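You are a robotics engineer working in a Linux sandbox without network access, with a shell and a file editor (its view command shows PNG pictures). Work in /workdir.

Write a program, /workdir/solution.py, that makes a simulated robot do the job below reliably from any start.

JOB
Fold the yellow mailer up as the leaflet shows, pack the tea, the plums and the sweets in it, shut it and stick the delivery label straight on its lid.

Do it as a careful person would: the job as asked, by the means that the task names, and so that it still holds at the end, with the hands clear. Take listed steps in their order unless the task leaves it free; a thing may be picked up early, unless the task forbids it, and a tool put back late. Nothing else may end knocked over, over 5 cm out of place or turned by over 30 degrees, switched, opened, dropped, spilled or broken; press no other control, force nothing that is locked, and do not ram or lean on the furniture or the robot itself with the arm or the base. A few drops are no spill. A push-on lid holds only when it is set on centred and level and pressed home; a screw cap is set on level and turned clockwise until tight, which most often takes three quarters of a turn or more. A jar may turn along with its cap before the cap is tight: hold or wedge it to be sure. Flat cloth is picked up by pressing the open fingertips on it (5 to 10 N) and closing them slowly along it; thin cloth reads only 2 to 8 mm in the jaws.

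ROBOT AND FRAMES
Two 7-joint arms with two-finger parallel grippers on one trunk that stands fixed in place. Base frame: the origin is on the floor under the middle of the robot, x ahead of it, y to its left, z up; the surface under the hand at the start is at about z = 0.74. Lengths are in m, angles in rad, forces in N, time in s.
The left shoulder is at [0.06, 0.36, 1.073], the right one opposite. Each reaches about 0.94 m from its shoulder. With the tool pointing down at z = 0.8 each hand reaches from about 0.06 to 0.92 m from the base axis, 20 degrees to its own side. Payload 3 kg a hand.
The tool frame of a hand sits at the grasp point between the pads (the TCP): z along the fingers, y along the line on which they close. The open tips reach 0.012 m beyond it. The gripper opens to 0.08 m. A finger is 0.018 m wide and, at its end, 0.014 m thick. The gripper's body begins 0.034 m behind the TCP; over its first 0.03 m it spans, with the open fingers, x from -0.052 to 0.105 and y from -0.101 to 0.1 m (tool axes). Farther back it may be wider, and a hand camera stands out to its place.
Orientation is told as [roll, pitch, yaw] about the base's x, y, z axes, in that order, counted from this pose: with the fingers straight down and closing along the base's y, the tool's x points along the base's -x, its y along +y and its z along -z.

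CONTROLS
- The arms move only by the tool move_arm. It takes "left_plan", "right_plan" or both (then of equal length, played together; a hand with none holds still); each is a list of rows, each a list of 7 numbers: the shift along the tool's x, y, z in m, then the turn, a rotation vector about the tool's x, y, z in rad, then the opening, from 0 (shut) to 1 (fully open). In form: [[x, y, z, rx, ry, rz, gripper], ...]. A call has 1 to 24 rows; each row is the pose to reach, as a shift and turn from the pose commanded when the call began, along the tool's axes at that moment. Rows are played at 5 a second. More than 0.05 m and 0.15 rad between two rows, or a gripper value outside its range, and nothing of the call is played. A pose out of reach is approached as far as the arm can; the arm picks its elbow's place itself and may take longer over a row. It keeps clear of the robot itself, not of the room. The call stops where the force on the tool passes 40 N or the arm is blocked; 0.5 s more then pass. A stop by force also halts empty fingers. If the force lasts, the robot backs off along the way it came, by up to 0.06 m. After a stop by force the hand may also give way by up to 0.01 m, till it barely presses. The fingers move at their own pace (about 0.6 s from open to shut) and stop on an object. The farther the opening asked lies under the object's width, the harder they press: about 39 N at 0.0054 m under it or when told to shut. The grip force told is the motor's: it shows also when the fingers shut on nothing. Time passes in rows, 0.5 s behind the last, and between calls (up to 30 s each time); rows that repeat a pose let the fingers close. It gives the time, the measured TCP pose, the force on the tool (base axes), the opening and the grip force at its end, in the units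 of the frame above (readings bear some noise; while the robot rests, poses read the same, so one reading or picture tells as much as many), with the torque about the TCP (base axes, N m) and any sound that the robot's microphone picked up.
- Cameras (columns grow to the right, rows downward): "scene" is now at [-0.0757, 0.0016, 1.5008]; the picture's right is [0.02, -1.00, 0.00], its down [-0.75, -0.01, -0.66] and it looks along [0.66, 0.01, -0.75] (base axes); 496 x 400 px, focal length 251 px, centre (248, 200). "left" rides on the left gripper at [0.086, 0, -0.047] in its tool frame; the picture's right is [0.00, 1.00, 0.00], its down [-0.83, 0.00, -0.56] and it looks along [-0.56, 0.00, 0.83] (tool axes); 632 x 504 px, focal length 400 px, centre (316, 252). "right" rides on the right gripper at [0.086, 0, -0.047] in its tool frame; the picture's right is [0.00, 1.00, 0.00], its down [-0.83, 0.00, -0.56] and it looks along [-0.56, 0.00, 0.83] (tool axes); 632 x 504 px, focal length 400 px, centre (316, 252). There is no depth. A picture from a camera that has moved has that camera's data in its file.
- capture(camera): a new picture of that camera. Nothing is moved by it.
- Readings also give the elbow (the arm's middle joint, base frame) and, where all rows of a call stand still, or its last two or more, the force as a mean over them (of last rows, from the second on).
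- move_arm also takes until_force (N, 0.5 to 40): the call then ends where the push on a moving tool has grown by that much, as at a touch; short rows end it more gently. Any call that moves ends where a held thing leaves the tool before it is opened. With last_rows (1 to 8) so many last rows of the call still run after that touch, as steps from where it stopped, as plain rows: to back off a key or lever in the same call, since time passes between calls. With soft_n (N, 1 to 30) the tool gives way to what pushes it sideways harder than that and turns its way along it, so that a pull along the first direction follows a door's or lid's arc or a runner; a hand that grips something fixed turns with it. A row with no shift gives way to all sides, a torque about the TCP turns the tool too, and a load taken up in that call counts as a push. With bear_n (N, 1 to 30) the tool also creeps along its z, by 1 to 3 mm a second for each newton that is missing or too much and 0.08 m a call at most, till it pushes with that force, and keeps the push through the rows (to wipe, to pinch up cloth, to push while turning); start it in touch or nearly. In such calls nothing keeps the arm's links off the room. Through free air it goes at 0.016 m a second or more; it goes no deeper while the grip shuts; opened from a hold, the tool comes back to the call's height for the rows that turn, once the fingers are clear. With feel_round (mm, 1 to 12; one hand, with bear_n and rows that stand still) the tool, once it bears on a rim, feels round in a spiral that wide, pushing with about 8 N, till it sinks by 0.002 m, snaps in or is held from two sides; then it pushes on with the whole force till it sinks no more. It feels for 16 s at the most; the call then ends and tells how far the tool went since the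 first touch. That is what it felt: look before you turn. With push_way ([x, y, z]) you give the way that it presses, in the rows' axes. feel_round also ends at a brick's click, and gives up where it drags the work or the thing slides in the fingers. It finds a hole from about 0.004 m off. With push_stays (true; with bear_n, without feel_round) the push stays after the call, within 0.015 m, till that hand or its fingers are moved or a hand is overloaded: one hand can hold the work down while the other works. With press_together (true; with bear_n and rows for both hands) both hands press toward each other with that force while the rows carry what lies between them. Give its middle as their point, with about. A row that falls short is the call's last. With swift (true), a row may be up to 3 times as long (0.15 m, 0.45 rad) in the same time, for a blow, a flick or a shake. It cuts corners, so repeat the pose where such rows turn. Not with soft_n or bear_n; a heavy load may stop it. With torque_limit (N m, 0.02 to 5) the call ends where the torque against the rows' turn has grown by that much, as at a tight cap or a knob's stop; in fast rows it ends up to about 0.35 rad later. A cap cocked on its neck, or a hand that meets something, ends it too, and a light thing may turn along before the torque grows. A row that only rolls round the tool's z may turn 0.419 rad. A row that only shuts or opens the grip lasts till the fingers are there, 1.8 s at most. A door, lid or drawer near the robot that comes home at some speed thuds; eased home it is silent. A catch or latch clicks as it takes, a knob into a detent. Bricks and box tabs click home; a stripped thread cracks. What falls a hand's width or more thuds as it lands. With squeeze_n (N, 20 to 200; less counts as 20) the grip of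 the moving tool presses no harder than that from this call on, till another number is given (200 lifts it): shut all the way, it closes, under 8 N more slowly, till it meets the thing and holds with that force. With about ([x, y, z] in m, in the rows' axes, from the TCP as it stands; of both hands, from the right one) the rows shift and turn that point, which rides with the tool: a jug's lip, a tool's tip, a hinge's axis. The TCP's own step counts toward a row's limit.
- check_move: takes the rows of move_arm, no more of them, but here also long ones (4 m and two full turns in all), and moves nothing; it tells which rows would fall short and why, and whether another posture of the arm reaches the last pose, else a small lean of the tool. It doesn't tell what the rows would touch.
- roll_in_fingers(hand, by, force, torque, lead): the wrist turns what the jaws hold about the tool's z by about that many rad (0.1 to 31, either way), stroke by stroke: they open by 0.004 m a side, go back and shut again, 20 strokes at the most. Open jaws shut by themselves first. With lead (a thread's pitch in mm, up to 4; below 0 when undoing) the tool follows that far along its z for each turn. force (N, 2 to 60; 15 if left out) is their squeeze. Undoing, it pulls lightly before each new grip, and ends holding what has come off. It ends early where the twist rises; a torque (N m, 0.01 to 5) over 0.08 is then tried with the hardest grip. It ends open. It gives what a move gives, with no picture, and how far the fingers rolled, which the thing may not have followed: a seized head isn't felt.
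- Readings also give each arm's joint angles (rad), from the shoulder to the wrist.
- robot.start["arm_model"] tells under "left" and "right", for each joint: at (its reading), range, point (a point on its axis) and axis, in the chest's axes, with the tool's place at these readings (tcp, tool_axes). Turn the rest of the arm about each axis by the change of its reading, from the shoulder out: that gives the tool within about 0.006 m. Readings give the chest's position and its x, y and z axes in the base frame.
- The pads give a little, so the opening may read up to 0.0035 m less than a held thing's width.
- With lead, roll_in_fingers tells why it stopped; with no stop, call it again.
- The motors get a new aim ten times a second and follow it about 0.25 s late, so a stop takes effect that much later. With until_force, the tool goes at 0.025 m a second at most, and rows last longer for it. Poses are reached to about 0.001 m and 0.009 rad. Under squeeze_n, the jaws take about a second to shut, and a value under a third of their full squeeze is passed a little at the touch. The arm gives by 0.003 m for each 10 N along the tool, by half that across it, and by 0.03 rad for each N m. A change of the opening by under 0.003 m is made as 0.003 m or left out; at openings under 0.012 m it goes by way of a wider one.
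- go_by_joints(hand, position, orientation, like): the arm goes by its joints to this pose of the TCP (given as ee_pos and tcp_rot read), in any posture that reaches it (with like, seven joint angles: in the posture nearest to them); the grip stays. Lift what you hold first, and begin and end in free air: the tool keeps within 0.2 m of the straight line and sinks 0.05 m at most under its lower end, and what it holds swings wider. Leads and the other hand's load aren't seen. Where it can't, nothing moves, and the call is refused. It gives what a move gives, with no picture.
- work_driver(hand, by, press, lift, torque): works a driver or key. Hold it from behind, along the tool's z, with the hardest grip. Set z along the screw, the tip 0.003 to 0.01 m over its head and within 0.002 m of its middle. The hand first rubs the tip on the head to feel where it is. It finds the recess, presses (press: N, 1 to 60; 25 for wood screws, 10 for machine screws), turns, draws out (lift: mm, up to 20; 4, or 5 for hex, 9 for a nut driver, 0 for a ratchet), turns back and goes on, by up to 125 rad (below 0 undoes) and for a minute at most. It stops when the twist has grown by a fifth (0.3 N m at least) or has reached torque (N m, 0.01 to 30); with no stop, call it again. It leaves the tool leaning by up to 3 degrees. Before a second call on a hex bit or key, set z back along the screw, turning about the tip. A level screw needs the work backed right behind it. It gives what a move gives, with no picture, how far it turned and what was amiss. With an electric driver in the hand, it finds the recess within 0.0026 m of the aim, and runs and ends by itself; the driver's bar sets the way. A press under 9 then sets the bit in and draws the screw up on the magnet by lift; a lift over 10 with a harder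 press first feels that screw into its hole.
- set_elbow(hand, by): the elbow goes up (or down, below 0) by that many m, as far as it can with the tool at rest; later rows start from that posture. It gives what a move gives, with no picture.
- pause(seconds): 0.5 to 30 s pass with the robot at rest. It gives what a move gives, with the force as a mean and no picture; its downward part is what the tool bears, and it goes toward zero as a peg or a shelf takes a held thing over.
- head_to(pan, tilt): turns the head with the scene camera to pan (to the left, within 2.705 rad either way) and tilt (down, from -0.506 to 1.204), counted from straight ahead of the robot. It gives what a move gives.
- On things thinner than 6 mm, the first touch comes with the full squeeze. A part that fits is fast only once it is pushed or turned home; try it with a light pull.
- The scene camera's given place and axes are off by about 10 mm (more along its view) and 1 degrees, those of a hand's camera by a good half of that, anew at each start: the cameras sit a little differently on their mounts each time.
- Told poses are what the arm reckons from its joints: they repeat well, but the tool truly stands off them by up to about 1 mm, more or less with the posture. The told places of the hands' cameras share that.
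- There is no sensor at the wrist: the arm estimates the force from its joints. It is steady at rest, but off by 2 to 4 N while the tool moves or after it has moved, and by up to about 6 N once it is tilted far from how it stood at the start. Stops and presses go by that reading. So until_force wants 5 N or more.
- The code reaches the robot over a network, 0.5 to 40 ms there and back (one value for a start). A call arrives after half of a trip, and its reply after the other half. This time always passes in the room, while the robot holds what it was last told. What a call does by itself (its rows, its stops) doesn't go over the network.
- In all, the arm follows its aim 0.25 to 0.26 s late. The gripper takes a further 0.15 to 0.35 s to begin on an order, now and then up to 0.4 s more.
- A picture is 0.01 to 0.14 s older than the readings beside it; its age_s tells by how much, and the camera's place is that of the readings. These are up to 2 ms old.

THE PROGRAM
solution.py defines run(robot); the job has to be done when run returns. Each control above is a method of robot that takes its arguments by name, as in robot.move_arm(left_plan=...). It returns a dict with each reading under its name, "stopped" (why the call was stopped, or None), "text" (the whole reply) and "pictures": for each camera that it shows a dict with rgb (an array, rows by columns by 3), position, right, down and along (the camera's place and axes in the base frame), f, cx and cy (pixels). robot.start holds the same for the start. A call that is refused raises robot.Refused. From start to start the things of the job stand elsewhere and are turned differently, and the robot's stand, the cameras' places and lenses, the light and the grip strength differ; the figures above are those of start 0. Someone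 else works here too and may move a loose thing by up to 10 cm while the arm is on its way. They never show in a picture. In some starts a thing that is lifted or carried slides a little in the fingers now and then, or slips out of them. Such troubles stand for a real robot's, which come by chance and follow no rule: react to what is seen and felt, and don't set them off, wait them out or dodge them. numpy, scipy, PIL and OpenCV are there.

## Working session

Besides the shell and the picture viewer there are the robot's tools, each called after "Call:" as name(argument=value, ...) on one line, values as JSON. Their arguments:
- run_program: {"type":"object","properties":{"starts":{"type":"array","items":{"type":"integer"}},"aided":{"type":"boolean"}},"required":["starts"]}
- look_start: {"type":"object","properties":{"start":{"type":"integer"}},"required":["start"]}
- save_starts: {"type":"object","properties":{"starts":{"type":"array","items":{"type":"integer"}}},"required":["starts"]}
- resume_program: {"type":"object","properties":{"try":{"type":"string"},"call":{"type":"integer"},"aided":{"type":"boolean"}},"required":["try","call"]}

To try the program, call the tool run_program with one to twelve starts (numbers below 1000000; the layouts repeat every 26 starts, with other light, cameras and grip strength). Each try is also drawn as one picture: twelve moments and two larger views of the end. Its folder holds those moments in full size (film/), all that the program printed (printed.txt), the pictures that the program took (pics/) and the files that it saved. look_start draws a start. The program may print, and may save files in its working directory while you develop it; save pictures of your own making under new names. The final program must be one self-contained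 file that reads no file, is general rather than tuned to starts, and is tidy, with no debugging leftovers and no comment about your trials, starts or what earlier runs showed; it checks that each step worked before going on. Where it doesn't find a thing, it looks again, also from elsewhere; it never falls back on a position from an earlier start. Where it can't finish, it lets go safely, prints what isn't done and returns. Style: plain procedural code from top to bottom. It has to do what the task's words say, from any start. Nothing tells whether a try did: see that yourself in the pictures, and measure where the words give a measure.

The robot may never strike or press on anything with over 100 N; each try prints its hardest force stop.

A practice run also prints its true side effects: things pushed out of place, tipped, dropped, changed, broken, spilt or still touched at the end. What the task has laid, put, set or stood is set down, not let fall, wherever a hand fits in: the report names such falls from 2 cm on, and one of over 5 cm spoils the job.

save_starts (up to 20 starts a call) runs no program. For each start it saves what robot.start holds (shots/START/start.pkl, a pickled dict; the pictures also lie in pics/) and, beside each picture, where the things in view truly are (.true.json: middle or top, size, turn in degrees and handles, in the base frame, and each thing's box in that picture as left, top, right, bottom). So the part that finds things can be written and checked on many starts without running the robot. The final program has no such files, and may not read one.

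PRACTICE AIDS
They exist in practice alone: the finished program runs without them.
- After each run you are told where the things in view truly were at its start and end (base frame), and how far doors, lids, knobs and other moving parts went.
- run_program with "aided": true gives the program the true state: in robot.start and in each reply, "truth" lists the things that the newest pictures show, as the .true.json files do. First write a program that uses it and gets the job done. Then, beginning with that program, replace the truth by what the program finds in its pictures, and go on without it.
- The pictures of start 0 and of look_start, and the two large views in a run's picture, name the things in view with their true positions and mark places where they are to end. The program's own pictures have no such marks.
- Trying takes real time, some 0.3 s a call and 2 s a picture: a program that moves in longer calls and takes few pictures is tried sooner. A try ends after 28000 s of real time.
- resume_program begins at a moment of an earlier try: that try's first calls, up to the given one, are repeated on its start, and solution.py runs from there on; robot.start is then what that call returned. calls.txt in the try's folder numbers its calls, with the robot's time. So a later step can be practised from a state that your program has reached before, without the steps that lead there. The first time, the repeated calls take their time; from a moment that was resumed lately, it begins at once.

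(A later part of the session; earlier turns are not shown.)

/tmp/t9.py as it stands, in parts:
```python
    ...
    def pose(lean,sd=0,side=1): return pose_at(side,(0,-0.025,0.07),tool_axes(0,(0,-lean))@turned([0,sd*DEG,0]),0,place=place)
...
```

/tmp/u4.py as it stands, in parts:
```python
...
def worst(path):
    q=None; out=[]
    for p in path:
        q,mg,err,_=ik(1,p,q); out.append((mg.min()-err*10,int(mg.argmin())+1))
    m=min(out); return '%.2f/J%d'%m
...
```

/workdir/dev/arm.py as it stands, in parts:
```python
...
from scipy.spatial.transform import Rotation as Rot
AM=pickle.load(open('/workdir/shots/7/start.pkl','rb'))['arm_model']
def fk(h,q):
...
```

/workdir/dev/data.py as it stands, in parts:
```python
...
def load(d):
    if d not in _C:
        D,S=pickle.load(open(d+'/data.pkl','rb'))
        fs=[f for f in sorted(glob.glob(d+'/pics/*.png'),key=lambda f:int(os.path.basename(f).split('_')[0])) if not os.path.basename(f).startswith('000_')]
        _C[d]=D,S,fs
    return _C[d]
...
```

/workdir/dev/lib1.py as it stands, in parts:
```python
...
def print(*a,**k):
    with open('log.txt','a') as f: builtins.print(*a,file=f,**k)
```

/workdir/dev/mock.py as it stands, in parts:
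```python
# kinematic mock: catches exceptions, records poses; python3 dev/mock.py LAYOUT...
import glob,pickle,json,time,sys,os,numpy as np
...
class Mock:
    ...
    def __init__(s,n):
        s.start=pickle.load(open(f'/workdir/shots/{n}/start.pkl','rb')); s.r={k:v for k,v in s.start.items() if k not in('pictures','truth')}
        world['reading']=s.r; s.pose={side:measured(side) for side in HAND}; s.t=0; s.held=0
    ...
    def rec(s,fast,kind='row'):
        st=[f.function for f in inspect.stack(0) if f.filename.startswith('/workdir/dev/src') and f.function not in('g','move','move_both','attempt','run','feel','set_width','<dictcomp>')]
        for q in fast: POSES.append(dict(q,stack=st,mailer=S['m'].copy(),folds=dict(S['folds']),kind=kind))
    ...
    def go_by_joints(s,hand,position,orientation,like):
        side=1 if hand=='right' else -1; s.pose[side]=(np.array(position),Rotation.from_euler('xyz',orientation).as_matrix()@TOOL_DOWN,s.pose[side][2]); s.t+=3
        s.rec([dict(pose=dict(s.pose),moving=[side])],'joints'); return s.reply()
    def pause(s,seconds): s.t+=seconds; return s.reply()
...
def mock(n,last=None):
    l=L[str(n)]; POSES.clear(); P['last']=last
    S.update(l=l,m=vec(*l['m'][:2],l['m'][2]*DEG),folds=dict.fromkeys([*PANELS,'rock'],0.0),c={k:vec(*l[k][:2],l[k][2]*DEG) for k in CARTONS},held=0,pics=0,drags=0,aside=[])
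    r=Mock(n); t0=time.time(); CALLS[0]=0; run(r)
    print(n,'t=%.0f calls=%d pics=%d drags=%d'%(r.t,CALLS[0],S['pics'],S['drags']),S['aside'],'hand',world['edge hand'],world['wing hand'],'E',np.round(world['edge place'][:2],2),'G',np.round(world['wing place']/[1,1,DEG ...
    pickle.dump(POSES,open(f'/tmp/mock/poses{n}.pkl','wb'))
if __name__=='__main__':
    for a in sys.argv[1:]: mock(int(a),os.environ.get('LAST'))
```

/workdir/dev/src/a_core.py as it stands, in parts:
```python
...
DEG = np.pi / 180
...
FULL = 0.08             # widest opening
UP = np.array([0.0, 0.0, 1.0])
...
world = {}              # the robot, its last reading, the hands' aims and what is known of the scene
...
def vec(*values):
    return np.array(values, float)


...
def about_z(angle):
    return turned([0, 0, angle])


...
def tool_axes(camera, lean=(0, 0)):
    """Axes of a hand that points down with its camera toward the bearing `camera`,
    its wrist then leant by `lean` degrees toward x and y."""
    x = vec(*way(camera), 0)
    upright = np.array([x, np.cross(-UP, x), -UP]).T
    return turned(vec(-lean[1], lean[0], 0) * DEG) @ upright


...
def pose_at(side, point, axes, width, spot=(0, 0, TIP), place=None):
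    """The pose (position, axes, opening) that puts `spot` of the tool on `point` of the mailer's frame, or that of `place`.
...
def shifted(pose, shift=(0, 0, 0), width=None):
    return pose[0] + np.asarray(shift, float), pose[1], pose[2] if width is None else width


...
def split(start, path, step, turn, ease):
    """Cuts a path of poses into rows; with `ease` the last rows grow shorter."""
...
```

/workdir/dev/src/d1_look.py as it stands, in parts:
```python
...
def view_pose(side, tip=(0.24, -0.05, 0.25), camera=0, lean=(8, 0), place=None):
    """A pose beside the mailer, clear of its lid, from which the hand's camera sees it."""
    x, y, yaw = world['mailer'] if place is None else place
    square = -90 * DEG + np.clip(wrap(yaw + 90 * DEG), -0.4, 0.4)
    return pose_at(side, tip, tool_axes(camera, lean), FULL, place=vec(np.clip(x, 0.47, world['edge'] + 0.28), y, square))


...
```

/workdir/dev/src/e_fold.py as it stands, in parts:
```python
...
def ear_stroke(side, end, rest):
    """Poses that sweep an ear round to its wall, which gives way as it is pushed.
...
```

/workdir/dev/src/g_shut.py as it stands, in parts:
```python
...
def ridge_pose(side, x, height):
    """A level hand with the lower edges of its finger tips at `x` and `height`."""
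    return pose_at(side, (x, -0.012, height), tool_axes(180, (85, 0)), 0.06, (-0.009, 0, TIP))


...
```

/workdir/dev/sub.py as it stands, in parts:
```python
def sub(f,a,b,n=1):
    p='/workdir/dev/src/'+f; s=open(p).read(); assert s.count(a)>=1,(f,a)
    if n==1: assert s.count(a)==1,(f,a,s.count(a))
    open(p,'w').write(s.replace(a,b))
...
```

```bash
cd /workdir && python3 - <<'E'
exec(open('dev/sub.py').read())
sub('dev/mock.py',"s.rec([dict(pose=dict(s.pose),moving=[side])],'joints')","s.rec([dict(pose=dict(s.pose),moving=[side],like=like)],'joints')") if False else None
s=open('dev/mock.py').read()
s=s.replace("s.rec([dict(pose=dict(s.pose),moving=[side])],'joints')","s.rec([dict(pose=dict(s.pose),moving=[side],like=like)],'joints')")
open('dev/mock.py','w').write(s)
E
cat dev/sub.py
cat > dev/dik.py <<'E'
# differential-IK replay of mock poses: python3 dev/dik.py LAYOUT...
import pickle,sys,numpy as np,cv2
AM=pickle.load(open('/workdir/shots/7/start.pkl','rb'))['arm_model']
M={s:{k:np.array(v) for k,v in AM[h].items()} for s,h in((1,'right'),(-1,'left'))}
O=np.array([0,0,1.073])
def rod(v): return cv2.Rodrigues(np.asarray(v,float))[0]
def fk(side,q):
    m=M[side]; R=np.eye(3); t=np.zeros(3); P=np.zeros((7,3)); A=np.zeros((7,3))
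    for i in range(7):
        p=R@m['point'][i]+t; a=R@m['axis'][i]; a/=np.linalg.norm(a); P[i]=p; A[i]=a
        T=rod(a*(q[i]-m['at'][i])); R=T@R; t=T@(t-p)+p
    return P+O,A,R@m['tcp']+t+O,R@m['tool_axes'].T
def err_jac(side,q,pose):
    P,A,t,R=fk(side,q)
    e=np.r_[pose[0]-t,0.3*cv2.Rodrigues(pose[1]@R.T)[0].ravel()]
    return e,np.vstack([np.cross(A,t-P).T,0.3*A.T]),P
def track(side,q,pose,iters=12,like=None,damp=0.02):
    rg=M[side]['range']
    for it in range(iters):
        e,J,P=err_jac(side,q,pose)
        if np.linalg.norm(e)<2e-4 and like is None: break
        e=e*min(1,0.03/(np.linalg.norm(e)+1e-9))
        free=np.ones(7)
        for _ in range(3):
            Jf=J*free; Ji=Jf.T@np.linalg.inv(Jf@Jf.T+damp**2*np.eye(6)); dq=Ji@e
            if like is not None: dq+=0.3*(np.diag(free)-np.linalg.pinv(Jf)@Jf)@(like-q)
            bad=((q+dq<rg[:,0])|(q+dq>rg[:,1]))&(free>0)
            if not bad.any(): break
            free[bad]=0
        q=np.clip(q+dq,rg[:,0],rg[:,1])
    e,J,P=err_jac(side,q,pose)
    return q,np.linalg.norm(e),P
def nearest(side,pose,like):
    like=np.array(like,float); best=None
    for d in (0,1.5,-1.5):
        q=like.copy(); q[6]=np.clip(q[6]+d,*M[side]['range'][6])
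        q,e,P=track(side,q,pose,80,like); q,e,P=track(side,q,pose,30)
        c=np.linalg.norm(q-like)+1000*max(e-0.001,0)
        if best is None or c<best[0]: best=c,q,e,P
        if e<0.001: break
    return best[1:]
def replay(n,show=None):
    Q=pickle.load(open(f'/tmp/mock/poses{n}.pkl','rb')); st=pickle.load(open(f'/workdir/shots/{n}/start.pkl','rb'))
    q={1:np.array(st['right_joint angles']),-1:np.array(st['left_joint angles'])}; worst={}
    for i,r in enumerate(Q):
        for s in r['moving']:
            q[s],e,P=nearest(s,r['pose'][s],r['like']) if r['kind']=='joints' else track(s,q[s],r['pose'][s])
            rg=M[s]['range']; mg=np.minimum(q[s]-rg[:,0],rg[:,1]-q[s]); key=('LR'[s>0],[f for f in r['stack'] if f not in('<listcomp>','swing','bend','carry')][0])
            if show and show in r['stack'] and s>0: print(i,key,np.round(q[s],2),np.round(P[3],2),round(e,4))
            v=mg.min()-e*20
            if key not in worst or v<worst[key][0]: worst[key]=(v,int(mg.argmin())+1,e,q[s][4])
    print(n,' '.join(f"{k[0]}:{k[1]}(J{v[1]} {v[0]:.2f} J5={v[3]:.1f})" for k,v in worst.items() if v[0]<0.06),flush=True)
if __name__=='__main__':
    import os
    for a in sys.argv[1:]: replay(int(a),os.environ.get('SHOW'))
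E
(python3 dev/mock.py 23 22 1 2>&1 | grep -v slipped) & (python3 dev/mock.py 18 3 16 2>&1 | grep -v slipped); wait; time python3 dev/dik.py 23 18 22 3 1 16
```

```text
def sub(f,a,b,n=1):
    p='/workdir/dev/src/'+f; s=open(p).read(); assert s.count(a)>=1,(f,a)
    if n==1: assert s.count(a)==1,(f,a,s.count(a))
    open(p,'w').write(s.replace(a,b))
def between(f,a,b,new):
    p='/workdir/dev/src/'+f; s=open(p).read(); i=s.index(a); j=s.index(b,i) if b else len(s)
    open(p,'w').write(s[:i]+new+s[j:])
The mailer is folded, packed, shut and labelled.
23 t=878 calls=487 pics=92 drags=1 ['tea'] hand 1 -1 E [0.44 0.12] G [  0.48   0.1  -90.  ] W [   0.53    0.14 -114.  ] 23s
The mailer is folded, packed, shut and labelled.
22 t=886 calls=496 pics=96 drags=2 ['tea', 'plums'] hand 1 1 E [0.34 0.03] G [  0.45   0.18 -90.  ] W [   0.56    0.2  -108.  ] 21s
The mailer is folded, packed, shut and labelled.
1 t=864 calls=483 pics=91 drags=1 ['plums', 'sweets'] hand -1 -1 E [ 0.44 -0.03] G [  0.5   -0.04 -96.  ] W [  0.51  -0.02 -96.  ] 18s
The mailer is folded, packed, shut and labelled.
18 t=909 calls=506 pics=99 drags=3 ['tea', 'sweets'] hand -1 -1 E [ 0.34 -0.09] G [  0.45  -0.02 -90.  ] W [  0.56   0.14 -90.  ] 23s
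The mailer is folded, packed, shut and labelled.
3 t=901 calls=500 pics=94 drags=1 ['plums', 'sweets'] hand 1 -1 E [0.34 0.06] G [  0.46   0.12 -84.  ] W [   0.56    0.16 -102.  ] 22s
The mailer is folded, packed, shut and labelled.
16 t=885 calls=500 pics=95 drags=1 ['tea', 'plums', 'sweets'] hand 1 1 E [0.39 0.12] G [   0.42    0.18 -108.  ] W [  0.48   0.2  -96.  ] 18s
23 R:park(J6 -1.03 J5=2.8) R:fold_ears(J6 -0.80 J5=2.8) R:fold_ear(J6 -1.59 J5=2.8) R:lift_flap(J6 -0.00 J5=0.6) R:bend_flap(J6 -0.00 J5=0.4) L:crease_tuck(J5 -0.43 J5=-2.8)
18 L:stand_over(J4 0.01 J5=-1.2) L:park(J1 -0.55 J5=-0.9) L:drag_mailer(J1 -0.00 J5=-1.0) L:lift_front_edge(J1 0.00 J5=-2.1) L:pinch_front_wall(J1 0.00 J5=-2.0) L:slide_mailer(J1 0.02 J5=-2.0)
22 R:park(J4 0.00 J5=1.0) R:lift_front_edge(J4 0.01 J5=0.2) R:pinch_front_wall(J4 0.01 J5=0.6) R:slide_mailer(J6 0.06 J5=0.5) L:crease_tuck(J5 -0.41 J5=-2.8) R:take_label(J6 -0.38 J5=-0.0)
3 R:park(J4 -0.02 J5=0.5) L:stand_over(J4 -0.02 J5=0.3) L:pick_carton(J4 0.01 J5=0.1) L:set_aside(J4 0.03 J5=0.0) R:pinch_front_wall(J6 0.00 J5=0.8) R:slide_mailer(J6 0.03 J5=0.8) L:crease_tuck(J5 0.00 J5=-2.9) R:take_label(J4 -0.32 J5=1.6)
1 L:survey(J4 0.03 J5=0.8) L:park(J1 0.04 J5=-1.3) L:lift_front_edge(J1 0.01 J5=-2.0) L:sweep_wing(J1 0.06 J5=-0.8) L:draw_back(J1 0.01 J5=-1.3) L:bend_flap(J1 0.02 J5=-1.0) L:lower_into_tray(J1 -0.00 J5=-1.4) L:let_all_go(J1 -0.00 J5=-1.4) L:spread_cartons(J1 0.00 J5=-1.1) L:crease_tuck(J1 0.00 J5=-2.4) R:take_label(J7 -0.00 J5=2.0)
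16 R:sweep_wing(J6 0.04 J5=0.9) L:crease_tuck(J5 0.04 J5=-2.8)
real	0m20.165s
user	0m19.494s
sys	0m0.077s
```

```bash
cd /workdir && grep -E "TEXT|FAILED|STOP" runs/075_start48/log.txt | cut -c1-200; cat > /tmp/v3.py <<'E'
import sys,json; sys.path.insert(0,'/workdir/dev')
exec(open('/workdir/dev/data.py').read())
import dik
def run_path(side,q,start,path):
    lo=9; worst=0; 
    for p in split(start,path,0.02,0.1,False):
        q,e,P_=dik.track(side,q,p); worst=max(worst,e); lo=min(lo,q[5])
    return q,worst,lo,P_[3]
likes={'park':None,'in':[0.9,0.3,0,2.2,1.0,0.6,-1.0],'in2':[1.3,0.4,-0.5,2.2,0.6,0.6,-1.0],'out':[-0.5,0.8,1.2,2.2,1.5,0.6,-1.0]}
for place in [(0.529,0.14,-114),(0.525,0.10,-108),(0.555,0.2,-108),(0.555,0.18,-108),(0.482,-0.02,-90),(0.5,0.0,-114),(0.45,0.1,-114),(0.58,0.3,-114),(0.58,0.1,-66),(0.45,-0.1,-66)]:
    world['mailer']=vec(place[0],place[1],place[2]*DEG); world['edge']=0.3
    out=about_z(world['mailer'][2]) @ vec(0.06,0,0); res=[]
    for name,like in likes.items():
        v=view_pose(1); q=dik.nearest(1,v,[0,0,0,2.4,0,0.6,-1.5])[0]
        hover=pose_at(1,(0.22,0.06,0.12),tool_axes(0,(30,0)),FULL)
        if like is None: q=run_path(1,q,v,[hover])[0]
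        else: q=dik.nearest(1,hover,like)[0]
        q0=q; el=dik.fk(1,q)[0][3]
        path=[s[0] for s in ear_stroke(1,1,72)]
        q,w,lo,E=run_path(1,q,hover,[shifted(path[0],out+UP*0.06),shifted(path[0],out+UP*0.02),*path])
        q2,w2,lo2,E2=run_path(1,q,path[-1],[*path[-2:7:-1],shifted(path[8],out+UP*0.07),pose_at(1,(0.22,-0.06,0.12),tool_axes(0,(0,0)),FULL)]+[s[0] for s in ear_stroke(1,-1,72)])
        res.append('%s el%.2f J5 %.1f>%.1f lo%.2f/%.2f e%.0f/%.0f'%(name,el[1],q0[4],q[4],lo,lo2,w*1000,w2*1000))
    print(place,' | '.join(res))
E
python3 /tmp/v3.py
```

```text
   STOP 274 stopped in row 6 (right hand): the held thing left the tool; the commanded pose is now the measured one
   STOP 277 stopped in row 3 (right hand): the held thing left the tool; the commanded pose is now the measured one
   STOP 324 stopped in row 3 (left hand): the held thing left the tool; the commanded pose is now the measured one
(0.529, 0.14, -114) park el-0.29 J5 1.4>2.8 lo-0.58/-0.58 e79/78 | in el-0.27 J5 1.5>0.6 lo0.02/0.03 e0/0 | in2 el-0.24 J5 1.5>0.8 lo0.24/0.21 e0/0 | out el-0.36 J5 1.0>2.8 lo-0.58/-0.58 e80/79
(0.525, 0.1, -108) park el-0.30 J5 1.3>0.6 lo0.04/0.05 e0/0 | in el-0.29 J5 1.3>0.7 lo0.18/0.16 e0/0 | in2 el-0.26 J5 1.4>0.8 lo0.33/0.25 e0/0 | out el-0.37 J5 0.9>2.9 lo-0.57/-0.57 e62/61
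(0.555, 0.2, -108) park el-0.31 J5 0.8>0.6 lo-0.40/0.17 e0/0 | in el-0.25 J5 1.2>0.6 lo0.17/0.24 e0/0 | in2 el-0.21 J5 1.4>0.8 lo0.33/0.35 e0/0 | out el-0.32 J5 0.7>0.5 lo-0.35/0.16 e0/0
(0.555, 0.18, -108) park el-0.31 J5 1.0>0.6 lo-0.48/0.16 e0/0 | in el-0.25 J5 1.2>0.6 lo0.18/0.22 e0/0 | in2 el-0.22 J5 1.4>0.8 lo0.35/0.35 e0/0 | out el-0.33 J5 0.7>0.5 lo-0.36/0.14 e0/0
(0.482, -0.02, -90) park el-0.33 J5 0.9>0.7 lo0.28/-0.01 e0/0 | in el-0.32 J5 1.0>0.8 lo0.32/-0.01 e0/0 | in2 el-0.29 J5 1.1>1.0 lo0.41/-0.00 e0/0 | out el-0.42 J5 0.6>0.4 lo0.07/0.10 e0/0
(0.5, 0.0, -114) park el-0.33 J5 1.4>0.7 lo0.09/0.07 e0/0 | in el-0.33 J5 1.4>0.7 lo0.10/0.08 e0/0 | in2 el-0.33 J5 1.4>0.9 lo0.26/0.10 e0/0 | out el-0.34 J5 1.4>2.9 lo-0.55/-0.58 e27/27
(0.45, 0.1, -114) park el-0.30 J5 1.7>2.8 lo-0.56/-0.58 e45/44 | in el-0.30 J5 1.7>2.9 lo-0.57/-0.58 e42/41 | in2 el-0.30 J5 1.7>0.7 lo0.08/0.03 e0/0 | out el-0.32 J5 1.7>2.9 lo-0.52/-0.58 e50/49
(0.58, 0.3, -114) park el-0.27 J5 0.2>0.3 lo-0.30/0.19 e3/0 | in el-0.20 J5 1.1>0.5 lo-0.08/0.30 e3/0 | in2 el-0.18 J5 1.3>0.6 lo0.14/0.35 e4/0 | out el-0.25 J5 0.6>0.4 lo-0.31/0.24 e3/0
(0.58, 0.1, -66) park el-0.32 J5 0.3>0.3 lo0.57/0.29 e0/0 | in el-0.27 J5 0.7>0.6 lo0.64/0.31 e0/0 | in2 el-0.25 J5 0.8>0.8 lo0.69/0.34 e0/0 | out el-0.35 J5 0.1>0.1 lo0.55/0.31 e0/0
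(0.45, -0.1, -66) park el-0.36 J5 0.6>0.7 lo0.15/-0.08 e0/0 | in el-0.33 J5 0.7>0.9 lo0.19/-0.07 e0/0 | in2 el-0.29 J5 0.8>1.1 lo0.29/-0.01 e0/0 | out el-0.45 J5 0.2>0.2 lo0.09/-0.07 e0/0
```

```bash
cd /workdir && sed -i "s/^likes=.*/likes={'in3':[1.7,0.6,-1.0,2.2,0.9,0.6,-1.0],'in4':[1.7,0.3,-1.0,2.2,1.2,0.9,-1.0],'in5':[0.0,-0.6,1.0,2.2,1.2,0.9,-1.0],'in6':[1.7,0.8,-1.0,2.2,1.6,1.0,-1.5]}/" /tmp/v3.py && python3 /tmp/v3.py
```

```text
(0.529, 0.14, -114) in3 el-0.19 J5 1.6>1.0 lo0.45/0.37 e0/0 | in4 el-0.19 J5 1.7>1.0 lo0.47/0.39 e0/0 | in5 el-0.32 J5 1.3>2.9 lo-0.57/-0.57 e80/78 | in6 el-0.13 J5 1.8>1.1 lo0.62/0.55 e0/0
(0.525, 0.1, -108) in3 el-0.21 J5 1.5>1.0 lo0.52/0.35 e0/0 | in4 el-0.20 J5 1.5>1.0 lo0.54/0.36 e0/0 | in5 el-0.34 J5 1.1>2.9 lo-0.57/-0.57 e63/62 | in6 el-0.13 J5 1.7>1.2 lo0.68/0.52 e0/0
(0.555, 0.2, -108) in3 el-0.16 J5 1.5>1.0 lo0.55/0.53 e0/0 | in4 el-0.15 J5 1.6>1.0 lo0.57/0.56 e0/0 | in5 el-0.31 J5 0.8>0.6 lo-0.40/0.17 e0/0 | in6 el-0.11 J5 1.7>1.1 lo0.71/0.69 e0/0
(0.555, 0.18, -108) in3 el-0.17 J5 1.5>1.0 lo0.55/0.53 e0/0 | in4 el-0.16 J5 1.6>1.0 lo0.58/0.55 e0/0 | in5 el-0.31 J5 0.9>0.6 lo-0.42/0.16 e0/0 | in6 el-0.11 J5 1.7>1.1 lo0.71/0.68 e0/0
(0.482, -0.02, -90) in3 el-0.24 J5 1.2>1.2 lo0.54/0.05 e0/0 | in4 el-0.23 J5 1.2>1.2 lo0.56/0.06 e0/0 | in5 el-0.38 J5 0.8>0.5 lo0.19/0.06 e0/0 | in6 el-0.17 J5 1.4>1.3 lo0.70/0.40 e0/0
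(0.5, 0.0, -114) in3 el-0.31 J5 1.4>1.0 lo0.41/0.09 e0/0 | in4 el-0.31 J5 1.4>1.1 lo0.41/0.09 e0/0 | in5 el-0.34 J5 1.4>2.8 lo-0.57/-0.58 e25/24 | in6 el-0.13 J5 1.7>1.2 lo0.63/0.39 e0/0
(0.45, 0.1, -114) in3 el-0.29 J5 1.7>0.9 lo0.27/0.17 e0/0 | in4 el-0.29 J5 1.7>0.9 lo0.27/0.17 e0/0 | in5 el-0.31 J5 1.7>2.9 lo-0.52/-0.58 e50/49 | in6 el-0.13 J5 1.9>1.2 lo0.57/0.37 e0/0
(0.58, 0.3, -114) in3 el-0.12 J5 1.5>0.8 lo0.41/0.49 e4/1 | in4 el-0.12 J5 1.6>0.8 lo0.45/0.52 e4/1 | in5 el-0.05 J5 1.9>1.1 lo0.77/0.79 e4/1 | in6 el-0.08 J5 1.7>0.9 lo0.59/0.63 e4/1
(0.58, 0.1, -66) in3 el-0.20 J5 1.1>1.1 lo0.82/0.51 e0/0 | in4 el-0.19 J5 1.2>1.1 lo0.86/0.57 e0/0 | in5 el-0.32 J5 0.3>0.3 lo0.56/0.29 e0/0 | in6 el-0.17 J5 1.4>1.3 lo0.98/0.79 e0/0
(0.45, -0.1, -66) in3 el-0.24 J5 1.0>1.3 lo0.48/0.15 e0/0 | in4 el-0.24 J5 1.0>1.4 lo0.51/0.19 e0/0 | in5 el-0.41 J5 0.4>0.4 lo0.10/-0.08 e0/0 | in6 el-0.19 J5 1.2>1.5 lo0.71/0.50 e0/0
```

```bash
cd /workdir && grep -n "swing(" dev/src/*.py && sed -n 1,175p dev/src/h_label.py
```

```text
dev/src/a_core.py:196:def swing(side, pose, wrist=0.0):
dev/src/d1_look.py:20:    swing(side, view_pose(side, place=place))
dev/src/h_label.py:23:            swing(1, at_height(path[0], 0.28), wrist)
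# ---------------------------------------------------------------- the label
# The right hand handles the label. Its y runs from the end that is pinched to the far end.

LABEL_SPOT = (0.02, 0, 0)       # where the leaflet shows it on the lid
LABEL_CREEP = 0.005             # it moves this far toward its far end while it is pinned


def label_pose(place, y, height, width=0.0, lean=35):
    """The hand leaning toward the near end of a label at `place`, with its tips `y` from the label's middle."""
    return pose_at(1, (0, y, height), tool_axes(0, (0, -lean)), width, place=place)


def can_follow(path):
    text = world['robot'].check_move(right_plan=plan_rows(aim(1), path[::len(path) // 8 + 1] + path[-1:]))['text']
    log('posture', np.round(reading(1, 'joint angles'), 2), text[:90])
    return 'fall short' not in text


def prepare_for(path):
    """Goes high over a path, in a posture from which the wrist can follow it."""
    for wrist in (0, -2.3, 2.3):
        try:
            swing(1, at_height(path[0], 0.28), wrist)
        except Failed:
            continue
        if can_follow(path):
            return
    raise Failed('the label is out of reach')


def picking_path(place, lean):
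    """The front pad carries the free end of the label upward; then the rear finger draws near."""
    def under(angle, gap, width):
        edge = vec(0, -0.0133, FEEDER[2]) + 0.0267 * vec(0, *way(180 - angle))
        tip = edge + 0.014 * vec(0, *way(lean - 90)) - gap * vec(0, *way(lean))
        return pose_at(1, tip, tool_axes(0, (0, -lean)), width, (0, width / 2, TIP), place)

    wide, top = (0.014 * way(lean)[0] + 0.005) / way(lean)[1], 65 - lean
    start = under(0, 0.007, wide)
    rising = [under(angle, np.interp(angle, [0, 8], [0.001, -0.0005]), wide) for angle in np.linspace(0, top, 11)]
    closing = [under(top, -0.0005, width) for width in np.arange(0.022, wide - 0.003, 0.0035)[::-1]]
    return [shifted(start, -0.04 * start[1][:, 2]), start, *rising, *closing]


def is_on_feeder():
    view = take_view('right')
    patch = painted(view, [placed(block((0.04, 0.04, 0), FEEDER[2], 0.015), world['label'])]) & ~view['hidden']
    log('   feeder', np.round(np.percentile(view['value'][patch], [25, 50, 75]), 2))
    return np.percentile(view['value'][patch], 75) > 0.8


def draw_label_out(goal):
    """Slides a label that has been pushed back on its feeder to `goal` under the finger tips."""
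    def over(height):
        return pose_at(1, (0, 0.01, FEEDER[2] + height), tool_axes(0, (10, -8)), 0, place=world['label'])

    move(1, over(0.06), over(0.014))
    check(feel(1, over(-0.004), step=0.0005), 'the label was not felt')
    note('label felt', 1)
    start = shifted(aim(1), -UP * 0.002)
    move(1, start, shifted(start, (*(goal - world['label'])[:2], 0)), step=0.002)
    note('label drawn', 1)
    move(1, shifted(aim(1), UP * 0.03), step=0.01)
    find_label()


def take_label():
    """Lifts the free end of the label, pinches it and peels the label off its feeder. The more the hand can lean, the better."""
    find_label()
    first = world.setdefault('first label place', world['label'])
    if 0.008 < np.linalg.norm((world['label'] - first)[:2]) < 0.06:
        draw_label_out(first)
    place = world['label']
    prepare_for(picking_path(place, 17))
    lean = next((lean for lean in (35, 28, 22) if can_follow(picking_path(place, lean + 4))), 17)
    path = picking_path(place, lean)
    move(1, path[0])
    resync(1)
    move(1, path[1], step=0.004)
    move(1, *path[2:13], step=0.001, ease=False)
    note('label raised %d' % lean, 1)
    move(1, *path[12:], step=0.0007, ease=False)
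    note('label lifted', 1)
    set_width(1, 0, squeeze_n=20)
    note('label pinched', 1)
    move(1, *[label_pose(place, y, FEEDER[2] + z, lean=lean) for y, z in [(-0.013, 0.032), (-0.005, 0.05), (0.006, 0.068)]], step=0.005, ease=False)
    move(1, label_pose(place, -0.02, 0.22, lean=17), step=0.03)
    note('label peeled', 1)
    check(not is_on_feeder(), 'the label stayed on its feeder')
    world['label taken'] = True


def laying_path(place):
    """The far end of the label meets the lid, and the rest is rolled down till only the pinched end stands up."""
    hanging = [label_pose(place, y, LID_TOP + z) for y, z in [(0.005, 0.075), (0.004, 0.054), (-0.007, 0.044), (-0.0145, 0.032), (-0.018, 0.021)]]
    return hanging + [label_pose(place, y, LID_TOP + z, lean=lean) for y, z, lean in [(-0.017, 0.013, 25), (-0.015, 0.0095, 10), (-0.0135, 0.0085, -6)]]


def peel_finger_off(place):
    """The rear finger pins the label to the lid while the front one, which sticks to the glue, draws away."""
    def opening(width, height, lean):
        return pose_at(1, (0, -0.0133, LID_TOP + height), tool_axes(0, (0, lean)), width, (0, width / 2, TIP), place)

    move(1, *[opening(width, 0.0095, 7) for width in (0.012, 0.018, 0.024, 0.03, 0.03)], ease=False)
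    note('label opened', 1)
    check(feel(1, opening(0.03, 0.003, 24), force=8, step=0.0004), 'the label was not felt')
    position, axes, width = aim(1)
    note('label pinned', 1)
    move(1, *[(position + axes[:, 1] * (wider - width) / 2, axes, wider) for wider in [*np.arange(width, FULL, 0.004), FULL, FULL]], ease=False)
    note('label peeled', 1)
    move(1, shifted(aim(1), UP * 0.03), step=0.008)
    note('label off', 1)


def lay_label():
    place = vec(*in_base(vec(*LABEL_SPOT) - (0, LABEL_CREEP, 0))[:2], world['mailer'][2])
    path = laying_path(place)
    set_width(1, 0, squeeze_n=20)
    prepare_for(path)
    move(1, path[0], step=0.03)
    resync(1)
    note('label over', 1)
    move(1, *path[1:5], step=0.003, ease=False)
    note('label touching', 1)
    move(1, *path[5:], step=0.003, turn=0.08, ease=False)
    note('label down', 1)
    peel_finger_off(place)


def label_on_lid():
    """The middle of the label in the mailer's frame and its slant in degrees, or None if it is not on the lid."""
    look()
    xs, ys = np.meshgrid(np.arange(-0.083, 0.083, 0.0005), np.arange(-0.051, 0.054, 0.0005))
    points = in_base(np.dstack([xs, ys, np.full_like(xs, LID_TOP)]))
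    views = [take_view(camera) for camera in HAND.values()]
    paper = np.mean([sample(colour_map(view, 'mailer'), project(view, points)[0]) for view in views], 0) < 0.5
    for pixels in blobs(opened(paper, 21), 6000)[:1]:
        middle, size, angle = cv2.minAreaRect((vec(xs.min(), ys.min()) + pixels * 0.0005).astype(np.float32))
        log('   label seen', np.round(np.array(middle) * 1000, 1), np.round(np.array(size) * 1000, 1), round(angle, 1))
        return vec(*middle, 0), wrap(angle + 90 * (size[0] > size[1]), 180)
    return None


def smooth_label(middle):
    def over(y, height):
        return pose_at(1, middle + (0, y, LID_TOP + height), tool_axes(-90), 0.022)

    move(1, over(0.026, 0.04))
    for y in (0.026, 0, -0.026):
        move(1, over(y, 0.02), over(y, 0.008), step=0.012)
        check(feel(1, over(y, -0.012), force=9, step=0.001), 'the lid was not felt')
        note('label pressed', 1)
        wait(1)
        move(1, over(y, 0.02), step=0.012)


def stick_label():
    if not world['label taken']:
        take_label()
    if not (world['again'] and aim(1)[2] and label_on_lid()):
        lay_label()
        park(1)
    found = label_on_lid()
    check(found, 'the label is not on the lid')
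    smooth_label(found[0])
    park(1)
    found = label_on_lid()
    note('label end')
    check(found and abs(found[1]) < 5, 'the label does not lie straight on the lid')
```

```bash
cd /workdir && cat dev/src/f_pack.py dev/src/g_shut.py
```

```text
# ---------------------------------------------------------------- packing
# The left hand handles the cartons.

FLOOR = 0.003           # the top of the mailer's base
BITE = 0.007            # so much of a carton's height is gripped, which keeps the palm over the walls
BERTHS = {'tea': -0.039, 'plums': 0.041, 'sweets': 0.002}


def at_height(pose, height, width=None):
    """A pose with the finger tips that high over the table."""
    return shifted(pose, UP * (TABLE + TIP + height - pose[0][2]), width)


def round_the_lid(pose):
    """The pose, moved far enough to the left for the hand to pass the lid."""
    x, y, z = in_mailer(pose[0])
    return in_base((min(x, -0.29) if world['folds']['back'] > 45 else x, y, z)), pose[1], pose[2]


def seek_carton(name):
    """Looks for a carton from two places high over the table."""
    for x, aside in [(0.42, 0.3), (0.52, 0.1)]:
        high = vec(x, min(world['mailer'][1] + aside, 0.5), TABLE + 0.42), tool_axes(180, (15, 0)), FULL
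        move(-1, at_height(aim(-1), 0.36), high)
        place = find_carton(name, [take_view('scene'), take_view('left')])
        if place is not None:
            world['cartons'][name] = place
            return
    raise Failed('the %s was not seen' % name)


def carton_grip(name, place, bearing):
    """The open fingers round a carton. Near the shoulder the wrist has to lean away from it."""
    width, _, height = CARTONS[name]
    outward = place[:2] - SHOULDERS[-1]
    lean = np.interp(np.linalg.norm(outward), [0.21, 0.31], [22, 0])
    axes = tool_axes(bearing, lean * unit(outward))
    tips = vec(*place[:2] + 0.006 * way(bearing), TABLE + height - BITE - width / 2 * abs(axes[2, 1]))
    return tips - TIP * axes[:, 2], axes, width + 0.016


def stand_over(name):
    """Lowers the open hand toward a carton and looks at it again at each stage. Returns the pose that grips it."""
    bearing = 135
    for _ in range(8):
        place, (position, axes, _) = world['cartons'][name], aim(-1)
        bearing += wrap(place[2] / DEG + 90 - bearing, 180)
        grip = carton_grip(name, place, bearing)
        off, height = np.linalg.norm((position - grip[0])[:2]), position[2] - grip[0][2]
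        over = off < 0.015 and height < 0.08 and np.linalg.norm(turn_of(grip[1] @ axes.T)) < 0.3
        if over and height < 0.03:
            return grip
        hover = shifted(grip, UP * (0.025 if over else 0.07), FULL)
        if height > 0.08:
            move(-1, round_the_lid(at_height(hover, max(0.13, height))), round_the_lid(at_height(hover, 0.13)), hover)
        else:
            move(-1, shifted(aim(-1), UP * max(hover[0][2] - position[2], 0)), hover)
        place = find_carton(name, [take_view('left')])
        if place is None:
            move(-1, round_the_lid(at_height(hover, 0.13)))
            seek_carton(name)
        else:
            world['cartons'][name] = place
        dev_carton(name)
    raise Failed('the %s could not be made out' % name)


def carry(*path, **options):
    move(-1, *path, **options)
    check(reading(-1, 'opening') > 0.015, 'the carton slipped out of the fingers')


def pick_carton(name):
    """Lifts a carton off the table. Returns the pose in which it was gripped."""
    grip = stand_over(name)
    move(-1, shifted(grip, UP * 0.018))
    resync(-1)
    check(not feel(-1, grip, force=8, step=0.004), 'the fingers met something beside the %s' % name)
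    set_width(-1, 0, squeeze_n=20)
    note('gripped ' + name, -1)
    check(abs(reading(-1, 'opening') - CARTONS[name][0]) < 0.007, 'the %s was not gripped' % name)
    carry(shifted(aim(-1), UP * 0.01), at_height(aim(-1), 0.052), step=0.02)
    return grip


def set_aside(name, grip, zones):
    """Carries the held carton to the nearest bare spot outside the zones and sets it down."""
    def distance_to(points):
        return np.linalg.norm(world['bare'][:, None] - np.reshape(points, (-1, 2)), axis=2).min(1)

    place, radius = world['cartons'][name], distance_to(SHOULDERS[-1])
    others = [world['cartons'][other][:2] for other in CARTONS if other != name]
    spare = np.min([room_outside(zones, world['bare']) - 0.07, distance_to(others) - 0.115, radius - 0.34, 0.75 - radius,
                    distance_to(world['leaflet']) - 0.15, distance_to(world['label'][:2]) - 0.25], 0)
    spot = world['bare'][(distance_to(place[:2]) - 30 * np.minimum(spare, 0)).argmin()]
    down = shifted(grip, (*spot - place[:2], 0), 0)
    carry(at_height(down, 0.052), shifted(down, UP * 0.015), step=0.03)
    feel(-1, shifted(down, -UP * 0.002), step=0.0015)
    world['cartons'][name] = vec(*spot, place[2])
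    let_go(-1, CARTONS[name][0] + 0.012)
    park(-1)


def clear_way(places):
    """Moves the cartons that lie on the blank's way, or where the hands will work, to bare spots."""
    zones = [(np.vstack([places, route(world['edge place'], world['wing place'])]), BLANK),
             (world['wing place'], wing_zones(world['wing hand'])[0]),
             (route(world['wing place'], world['work place']), TRAY), (world['work place'], LOW_WORK)]
    for name in CARTONS:
        if room_outside(zones, world['cartons'][name][:2]) < 0.05:
            set_aside(name, pick_carton(name), zones)


def in_tray(x, height, width, y=-0.002):
    """The finger tips across the tray; higher up they keep farther from the lid."""
    return pose_at(-1, (-x, np.interp(height, [0.088, 0.095], [y, -0.025]), height), tool_axes(-90), width)


def is_packed(name):
    """Looks down into the tray for the carton's colour."""
    move(-1, in_tray(0, 0.12, FULL))
    view = take_view('left')
    inside = painted(view, [placed(block((0.17, 0.1, 0), 0.025), world['mailer'])]) & ~view['hidden']
    lit = view['value'] > 0.55 * np.median(view['value'][inside])
    share = opened((colour_map(view, name) > 0.55) & lit, 3)[inside].mean()
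    log('   share', name, round(share, 3))
    return share > 0.05


def offset_in_fingers(name):
    """How far the middle of the held carton lies beyond the finger tips, by where its near end is seen."""
    _, length, height = CARTONS[name]
    view, tips = take_view('left'), spot_now(-1)
    for pixels in blobs(opened((colour_map(view, name) > 0.55) & ~view['hidden'], 7), 3000)[:1]:
        return np.percentile(in_mailer(on_plane(view, pixels, tips[2] + BITE - height))[:, 1], 0.3) + length / 2 - tips[1]
    return 0.006


def lower_into_tray(name):
    """Carries the held carton over its berth, allows for how it has slid in the fingers, and sets it down."""
    width, _, height = CARTONS[name]
    x, low = BERTHS[name], FLOOR + (CARTONS['tea'][2] + 0.002 if name == 'sweets' else height - BITE)
    carry(round_the_lid(aim(-1)), at_height(in_tray(-0.27, 0.096, 0), 0.052), in_tray(-0.22, 0.096, 0), in_tray(x, 0.096, 0), step=0.04)
    resync(-1)
    y = np.clip(0.003 - offset_in_fingers(name), -0.022, 0.002)
    log('   in hand', round(y * 1000, 1))
    carry(in_tray(x, 0.088, 0, y), in_tray(x, low + 0.016, 0, y), step=0.012)
    feel(-1, in_tray(x, low - 0.001, 0, y), step=0.0015)
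    note('down ' + name, -1)
    set_width(-1, width + 0.005)
    move(-1, shifted(aim(-1), UP * 0.012), in_tray(x, 0.088, width + 0.005, y), in_tray(x, 0.11, width + 0.005), step=0.02)


def spread_cartons():
    """Pushes the first two cartons apart with the backs of the fingers."""
    x = BERTHS['sweets']
    move(-1, in_tray(x, 0.096, 0), in_tray(x, 0.088, 0), in_tray(x, 0.056, 0), step=0.02)
    if not feel(-1, in_tray(x, 0.020, 0), force=8, step=0.003):
        move_both({-1: [in_tray(x, 0.020, width) for width in (0.014, 0.021, 0.028, 0.028, 0.022)]})
    note('spread', -1)
    move(-1, *[in_tray(x, height, aim(-1)[2]) for height in (0.088, 0.096, 0.12)], step=0.02)


def pack_carton(name):
    beside = in_tray(-0.27, 0.13, FULL)
    if world['again']:
        move(-1, beside)
    if not (world['again'] and is_packed(name)):
        if world['again']:
            move(-1, beside)
        grip = pick_carton(name)
        if grip[1][2, 2] > -np.cos(3 * DEG):
            set_aside(name, grip, [(world['mailer'], LOW_WORK)])
            pick_carton(name)
        lower_into_tray(name)
        check(is_packed(name), 'the %s is not in the mailer' % name)
    dev_packed()
    if name == 'plums':
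        spread_cartons()
    move(-1, beside)
    if name == 'sweets':
        park(-1)
        look()


# ---------------------------------------------------------------- shutting

def ridge_pose(side, x, height):
    """A level hand with the lower edges of its finger tips at `x` and `height`."""
    return pose_at(side, (x, -0.012, height), tool_axes(180, (85, 0)), 0.06, (-0.009, 0, TIP))


def hold_ridge(side):
    """Bears on the top of a finished side wall, clear of the lid."""
    if world['doing'][side] == 'holding the ridge':
        return
    park_both()
    move(side, half_level(side, 0.06), ridge_pose(side, 0.14, 0.125), ridge_pose(side, 0.115, 0.085))
    resync(side)
    move(side, ridge_pose(side, 0.11, 0.073), ridge_pose(side, 0.0935, 0.071), step=0.012)
    check(feel(side, ridge_pose(side, 0.0935, 0.055), step=0.001), 'the side wall was not felt')
    bear_down(side, 24, 'holding the ridge')
    look()


def wing_pose(side, wing):
    """A level hand whose front finger has carried the lid wing round to `wing`; the rear finger backs the lid at the end."""
    lid = np.interp(wing, [-20, 0, 20, 50, 90], [0, 3, 10, 8, 0])
    axes, shift = panel_places({'back': 89, 'lid': lid, ('wing', 1): wing})['wing', 1]
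    point = axes @ vec(0.0875 + np.interp(wing, [110, 160], [0.04, 0.034]), 0.168, 0) + shift
    width = max(0.0625 - point[1] + np.interp(wing, [110, 150], [0.012, 0]), 0.04 * (wing < 110))
    return pose_at(side, point, tool_axes(180, (80, 0)), width,
                   (0, -width / 2 - 0.014 * np.clip(3 * way(wing)[0], 0, 1), TIP))


def fold_wing(side):
    hold_ridge(-side)
    path = [wing_pose(side, wing) for wing in [-20, *range(0, 161, 10), 165]]
    out = about_z(world['mailer'][2]) @ vec(side * 0.06, 0, 0)
    move(side, half_level(side, 0.04), shifted(path[0], out + UP * 0.03), shifted(path[0], out / 2))
    resync(side)
    move(side, *path[:5], step=0.01)
    note('wing 30', side)
    move(side, *path[5:11], step=0.01)
    note('wing 90', side)
    move(side, *path[11:], path[-1], step=0.01)
    note('wing over', side)
    wait(2)
    move(side, *path[-2:7:-1], shifted(path[8], out), step=0.02)
    park(side)
    look('lid', ('wing', side))
    check(world['folds']['wing', side] > 84, 'a wing of the lid sprang back')


def tuck_point(lid, tuck, radius, face=HALF_CARD):
    axes, shift = panel_places({'back': 89, 'lid': lid, 'tuck': tuck})['tuck']
    return axes @ vec(0.01, 0.230 + radius, face) + shift


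def pinched_tuck(side, lid, tuck, width=0.0, radius=0.033):
    return pose_at(side, tuck_point(lid, tuck, radius), tool_axes(0, (0, 1 - lid - tuck)), width)


def crease_tuck(side):
    """Pinches the tuck flap from above and bends it forward."""
    above = pinched_tuck(side, 0, 0, 0.04, 0.12)
    move(side, shifted(aim(side), UP * (above[0] - aim(side)[0])), above, pinched_tuck(side, 0, 0, 0.04, 0.07))
    resync(side)
    move(side, pinched_tuck(side, 0, 0, 0.04), step=0.012)
    set_width(side, 0, squeeze_n=60)
    note('tuck pinched', side)
    check(0.001 < reading(side, 'opening') < 0.008, 'the tuck flap was not gripped')
    move(side, *[pinched_tuck(side, -min(10, tuck / 3), tuck) for tuck in range(5, 41, 5)], ease=False)
    note('tuck 40', side)
    move(side, *[pinched_tuck(side, -10, tuck) for tuck in range(45, 81, 5)], ease=False)
    note('tuck 80', side)
    wait(3)
    move(side, *[pinched_tuck(side, lid, tuck) for lid, tuck in [(-7, 70), (-3, 56), (0, 42)]], ease=False)
    let_go(side, 0.04, 0.045)
    note('tuck rest', side)


def lid_point(lid, radius):
    axes, shift = panel_places({'back': 89, 'lid': lid})['lid']
    return axes @ vec(0.01, 0.118 + radius, 0) + shift


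def tucking_pose(side, lid, tuck, radius):
    """The front pad lies on the outside of the tuck flap; the rear finger closes in on the lid as the corner sharpens."""
    front, rear = tuck_point(lid, tuck, radius, 0), lid_point(lid, 0.06)
    chord = rear - front
    lean = np.interp(tuck, [60, 108], [-35, -np.arctan2(chord[2], chord[1]) / DEG])
    width = np.interp(tuck, [92, 108], [FULL, np.linalg.norm(chord)])
    return pose_at(side, front, tool_axes(0, (0, lean)), width, (0, width / 2, TIP))


def lid_pose(side, lid, radius, width, lean=0):
    """The rear finger's tip on the lid, `radius` from its hinge."""
    return pose_at(side, lid_point(lid, radius), tool_axes(0, (0, lean)), width, (0, -width / 2, TIP))


TUCKING = [(0, 20, 0.045), (0, 42, 0.045), (8, 58, 0.044), (16, 76, 0.042), (26, 92, 0.04), (38, 104, 0.036), (48, 112, 0.032),
           (58, 112, 0.029), (70, 110, 0.027)]


def tuck_lid_in(side):
    """Curls the tuck flap in while the lid comes down, and pushes the lid on till the flap is inside the front wall."""
    lid, tuck = world['folds']['lid'], world['folds']['tuck']
    path = [tucking_pose(side, max(state[0], lid * (lid > 15)), max(state[1], tuck - 22), state[2]) for state in TUCKING]
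    move(side, shifted(path[0], UP * 0.03), path[0])
    resync(side)
    for index in range(1, len(path), 2):
        move(side, *path[index:index + 2], step=0.007, ease=False)
        note('tucking %s' % (TUCKING[index + 1],), side)
    move(side, *[lid_pose(side, 71, 0.06, width, -9) for width in (0.055, 0.063, 0.071, FULL, FULL)], ease=False)
    note('on lid', side)
    move(side, lid_pose(side, 80, 0.06, FULL, -8), lid_pose(side, 92, 0.06, FULL, -3), step=0.002, ease=False)
    note('92', side)
    move(side, shifted(aim(side), UP * 0.04), step=0.01)
    note('off', side)


def press_lid_home(side):
    set_width(side, 0.012)
    move(side, lid_pose(side, 62, 0.085, 0.012))
    move(side, lid_pose(side, 70, 0.085, 0.012), lid_pose(side, 82, 0.085, 0.012), step=0.01)
    feel(side, lid_pose(side, 98, 0.085, 0.012), force=15, step=0.0012)
    note('home', side)
    wait(5)
    draw_back(side)


def shut_lid():
    folds = world['folds']
    if folds['lid'] < 65:
        hold_ridge(1)
        if folds['tuck'] < 30:
            crease_tuck(-1)
            folds['tuck'] = 42
        tuck_lid_in(-1)
    press_lid_home(-1)
    park_both()
    folds['tuck'] = 90
    look('lid')
    check(folds['lid'] > 86, 'the lid did not stay shut')
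```

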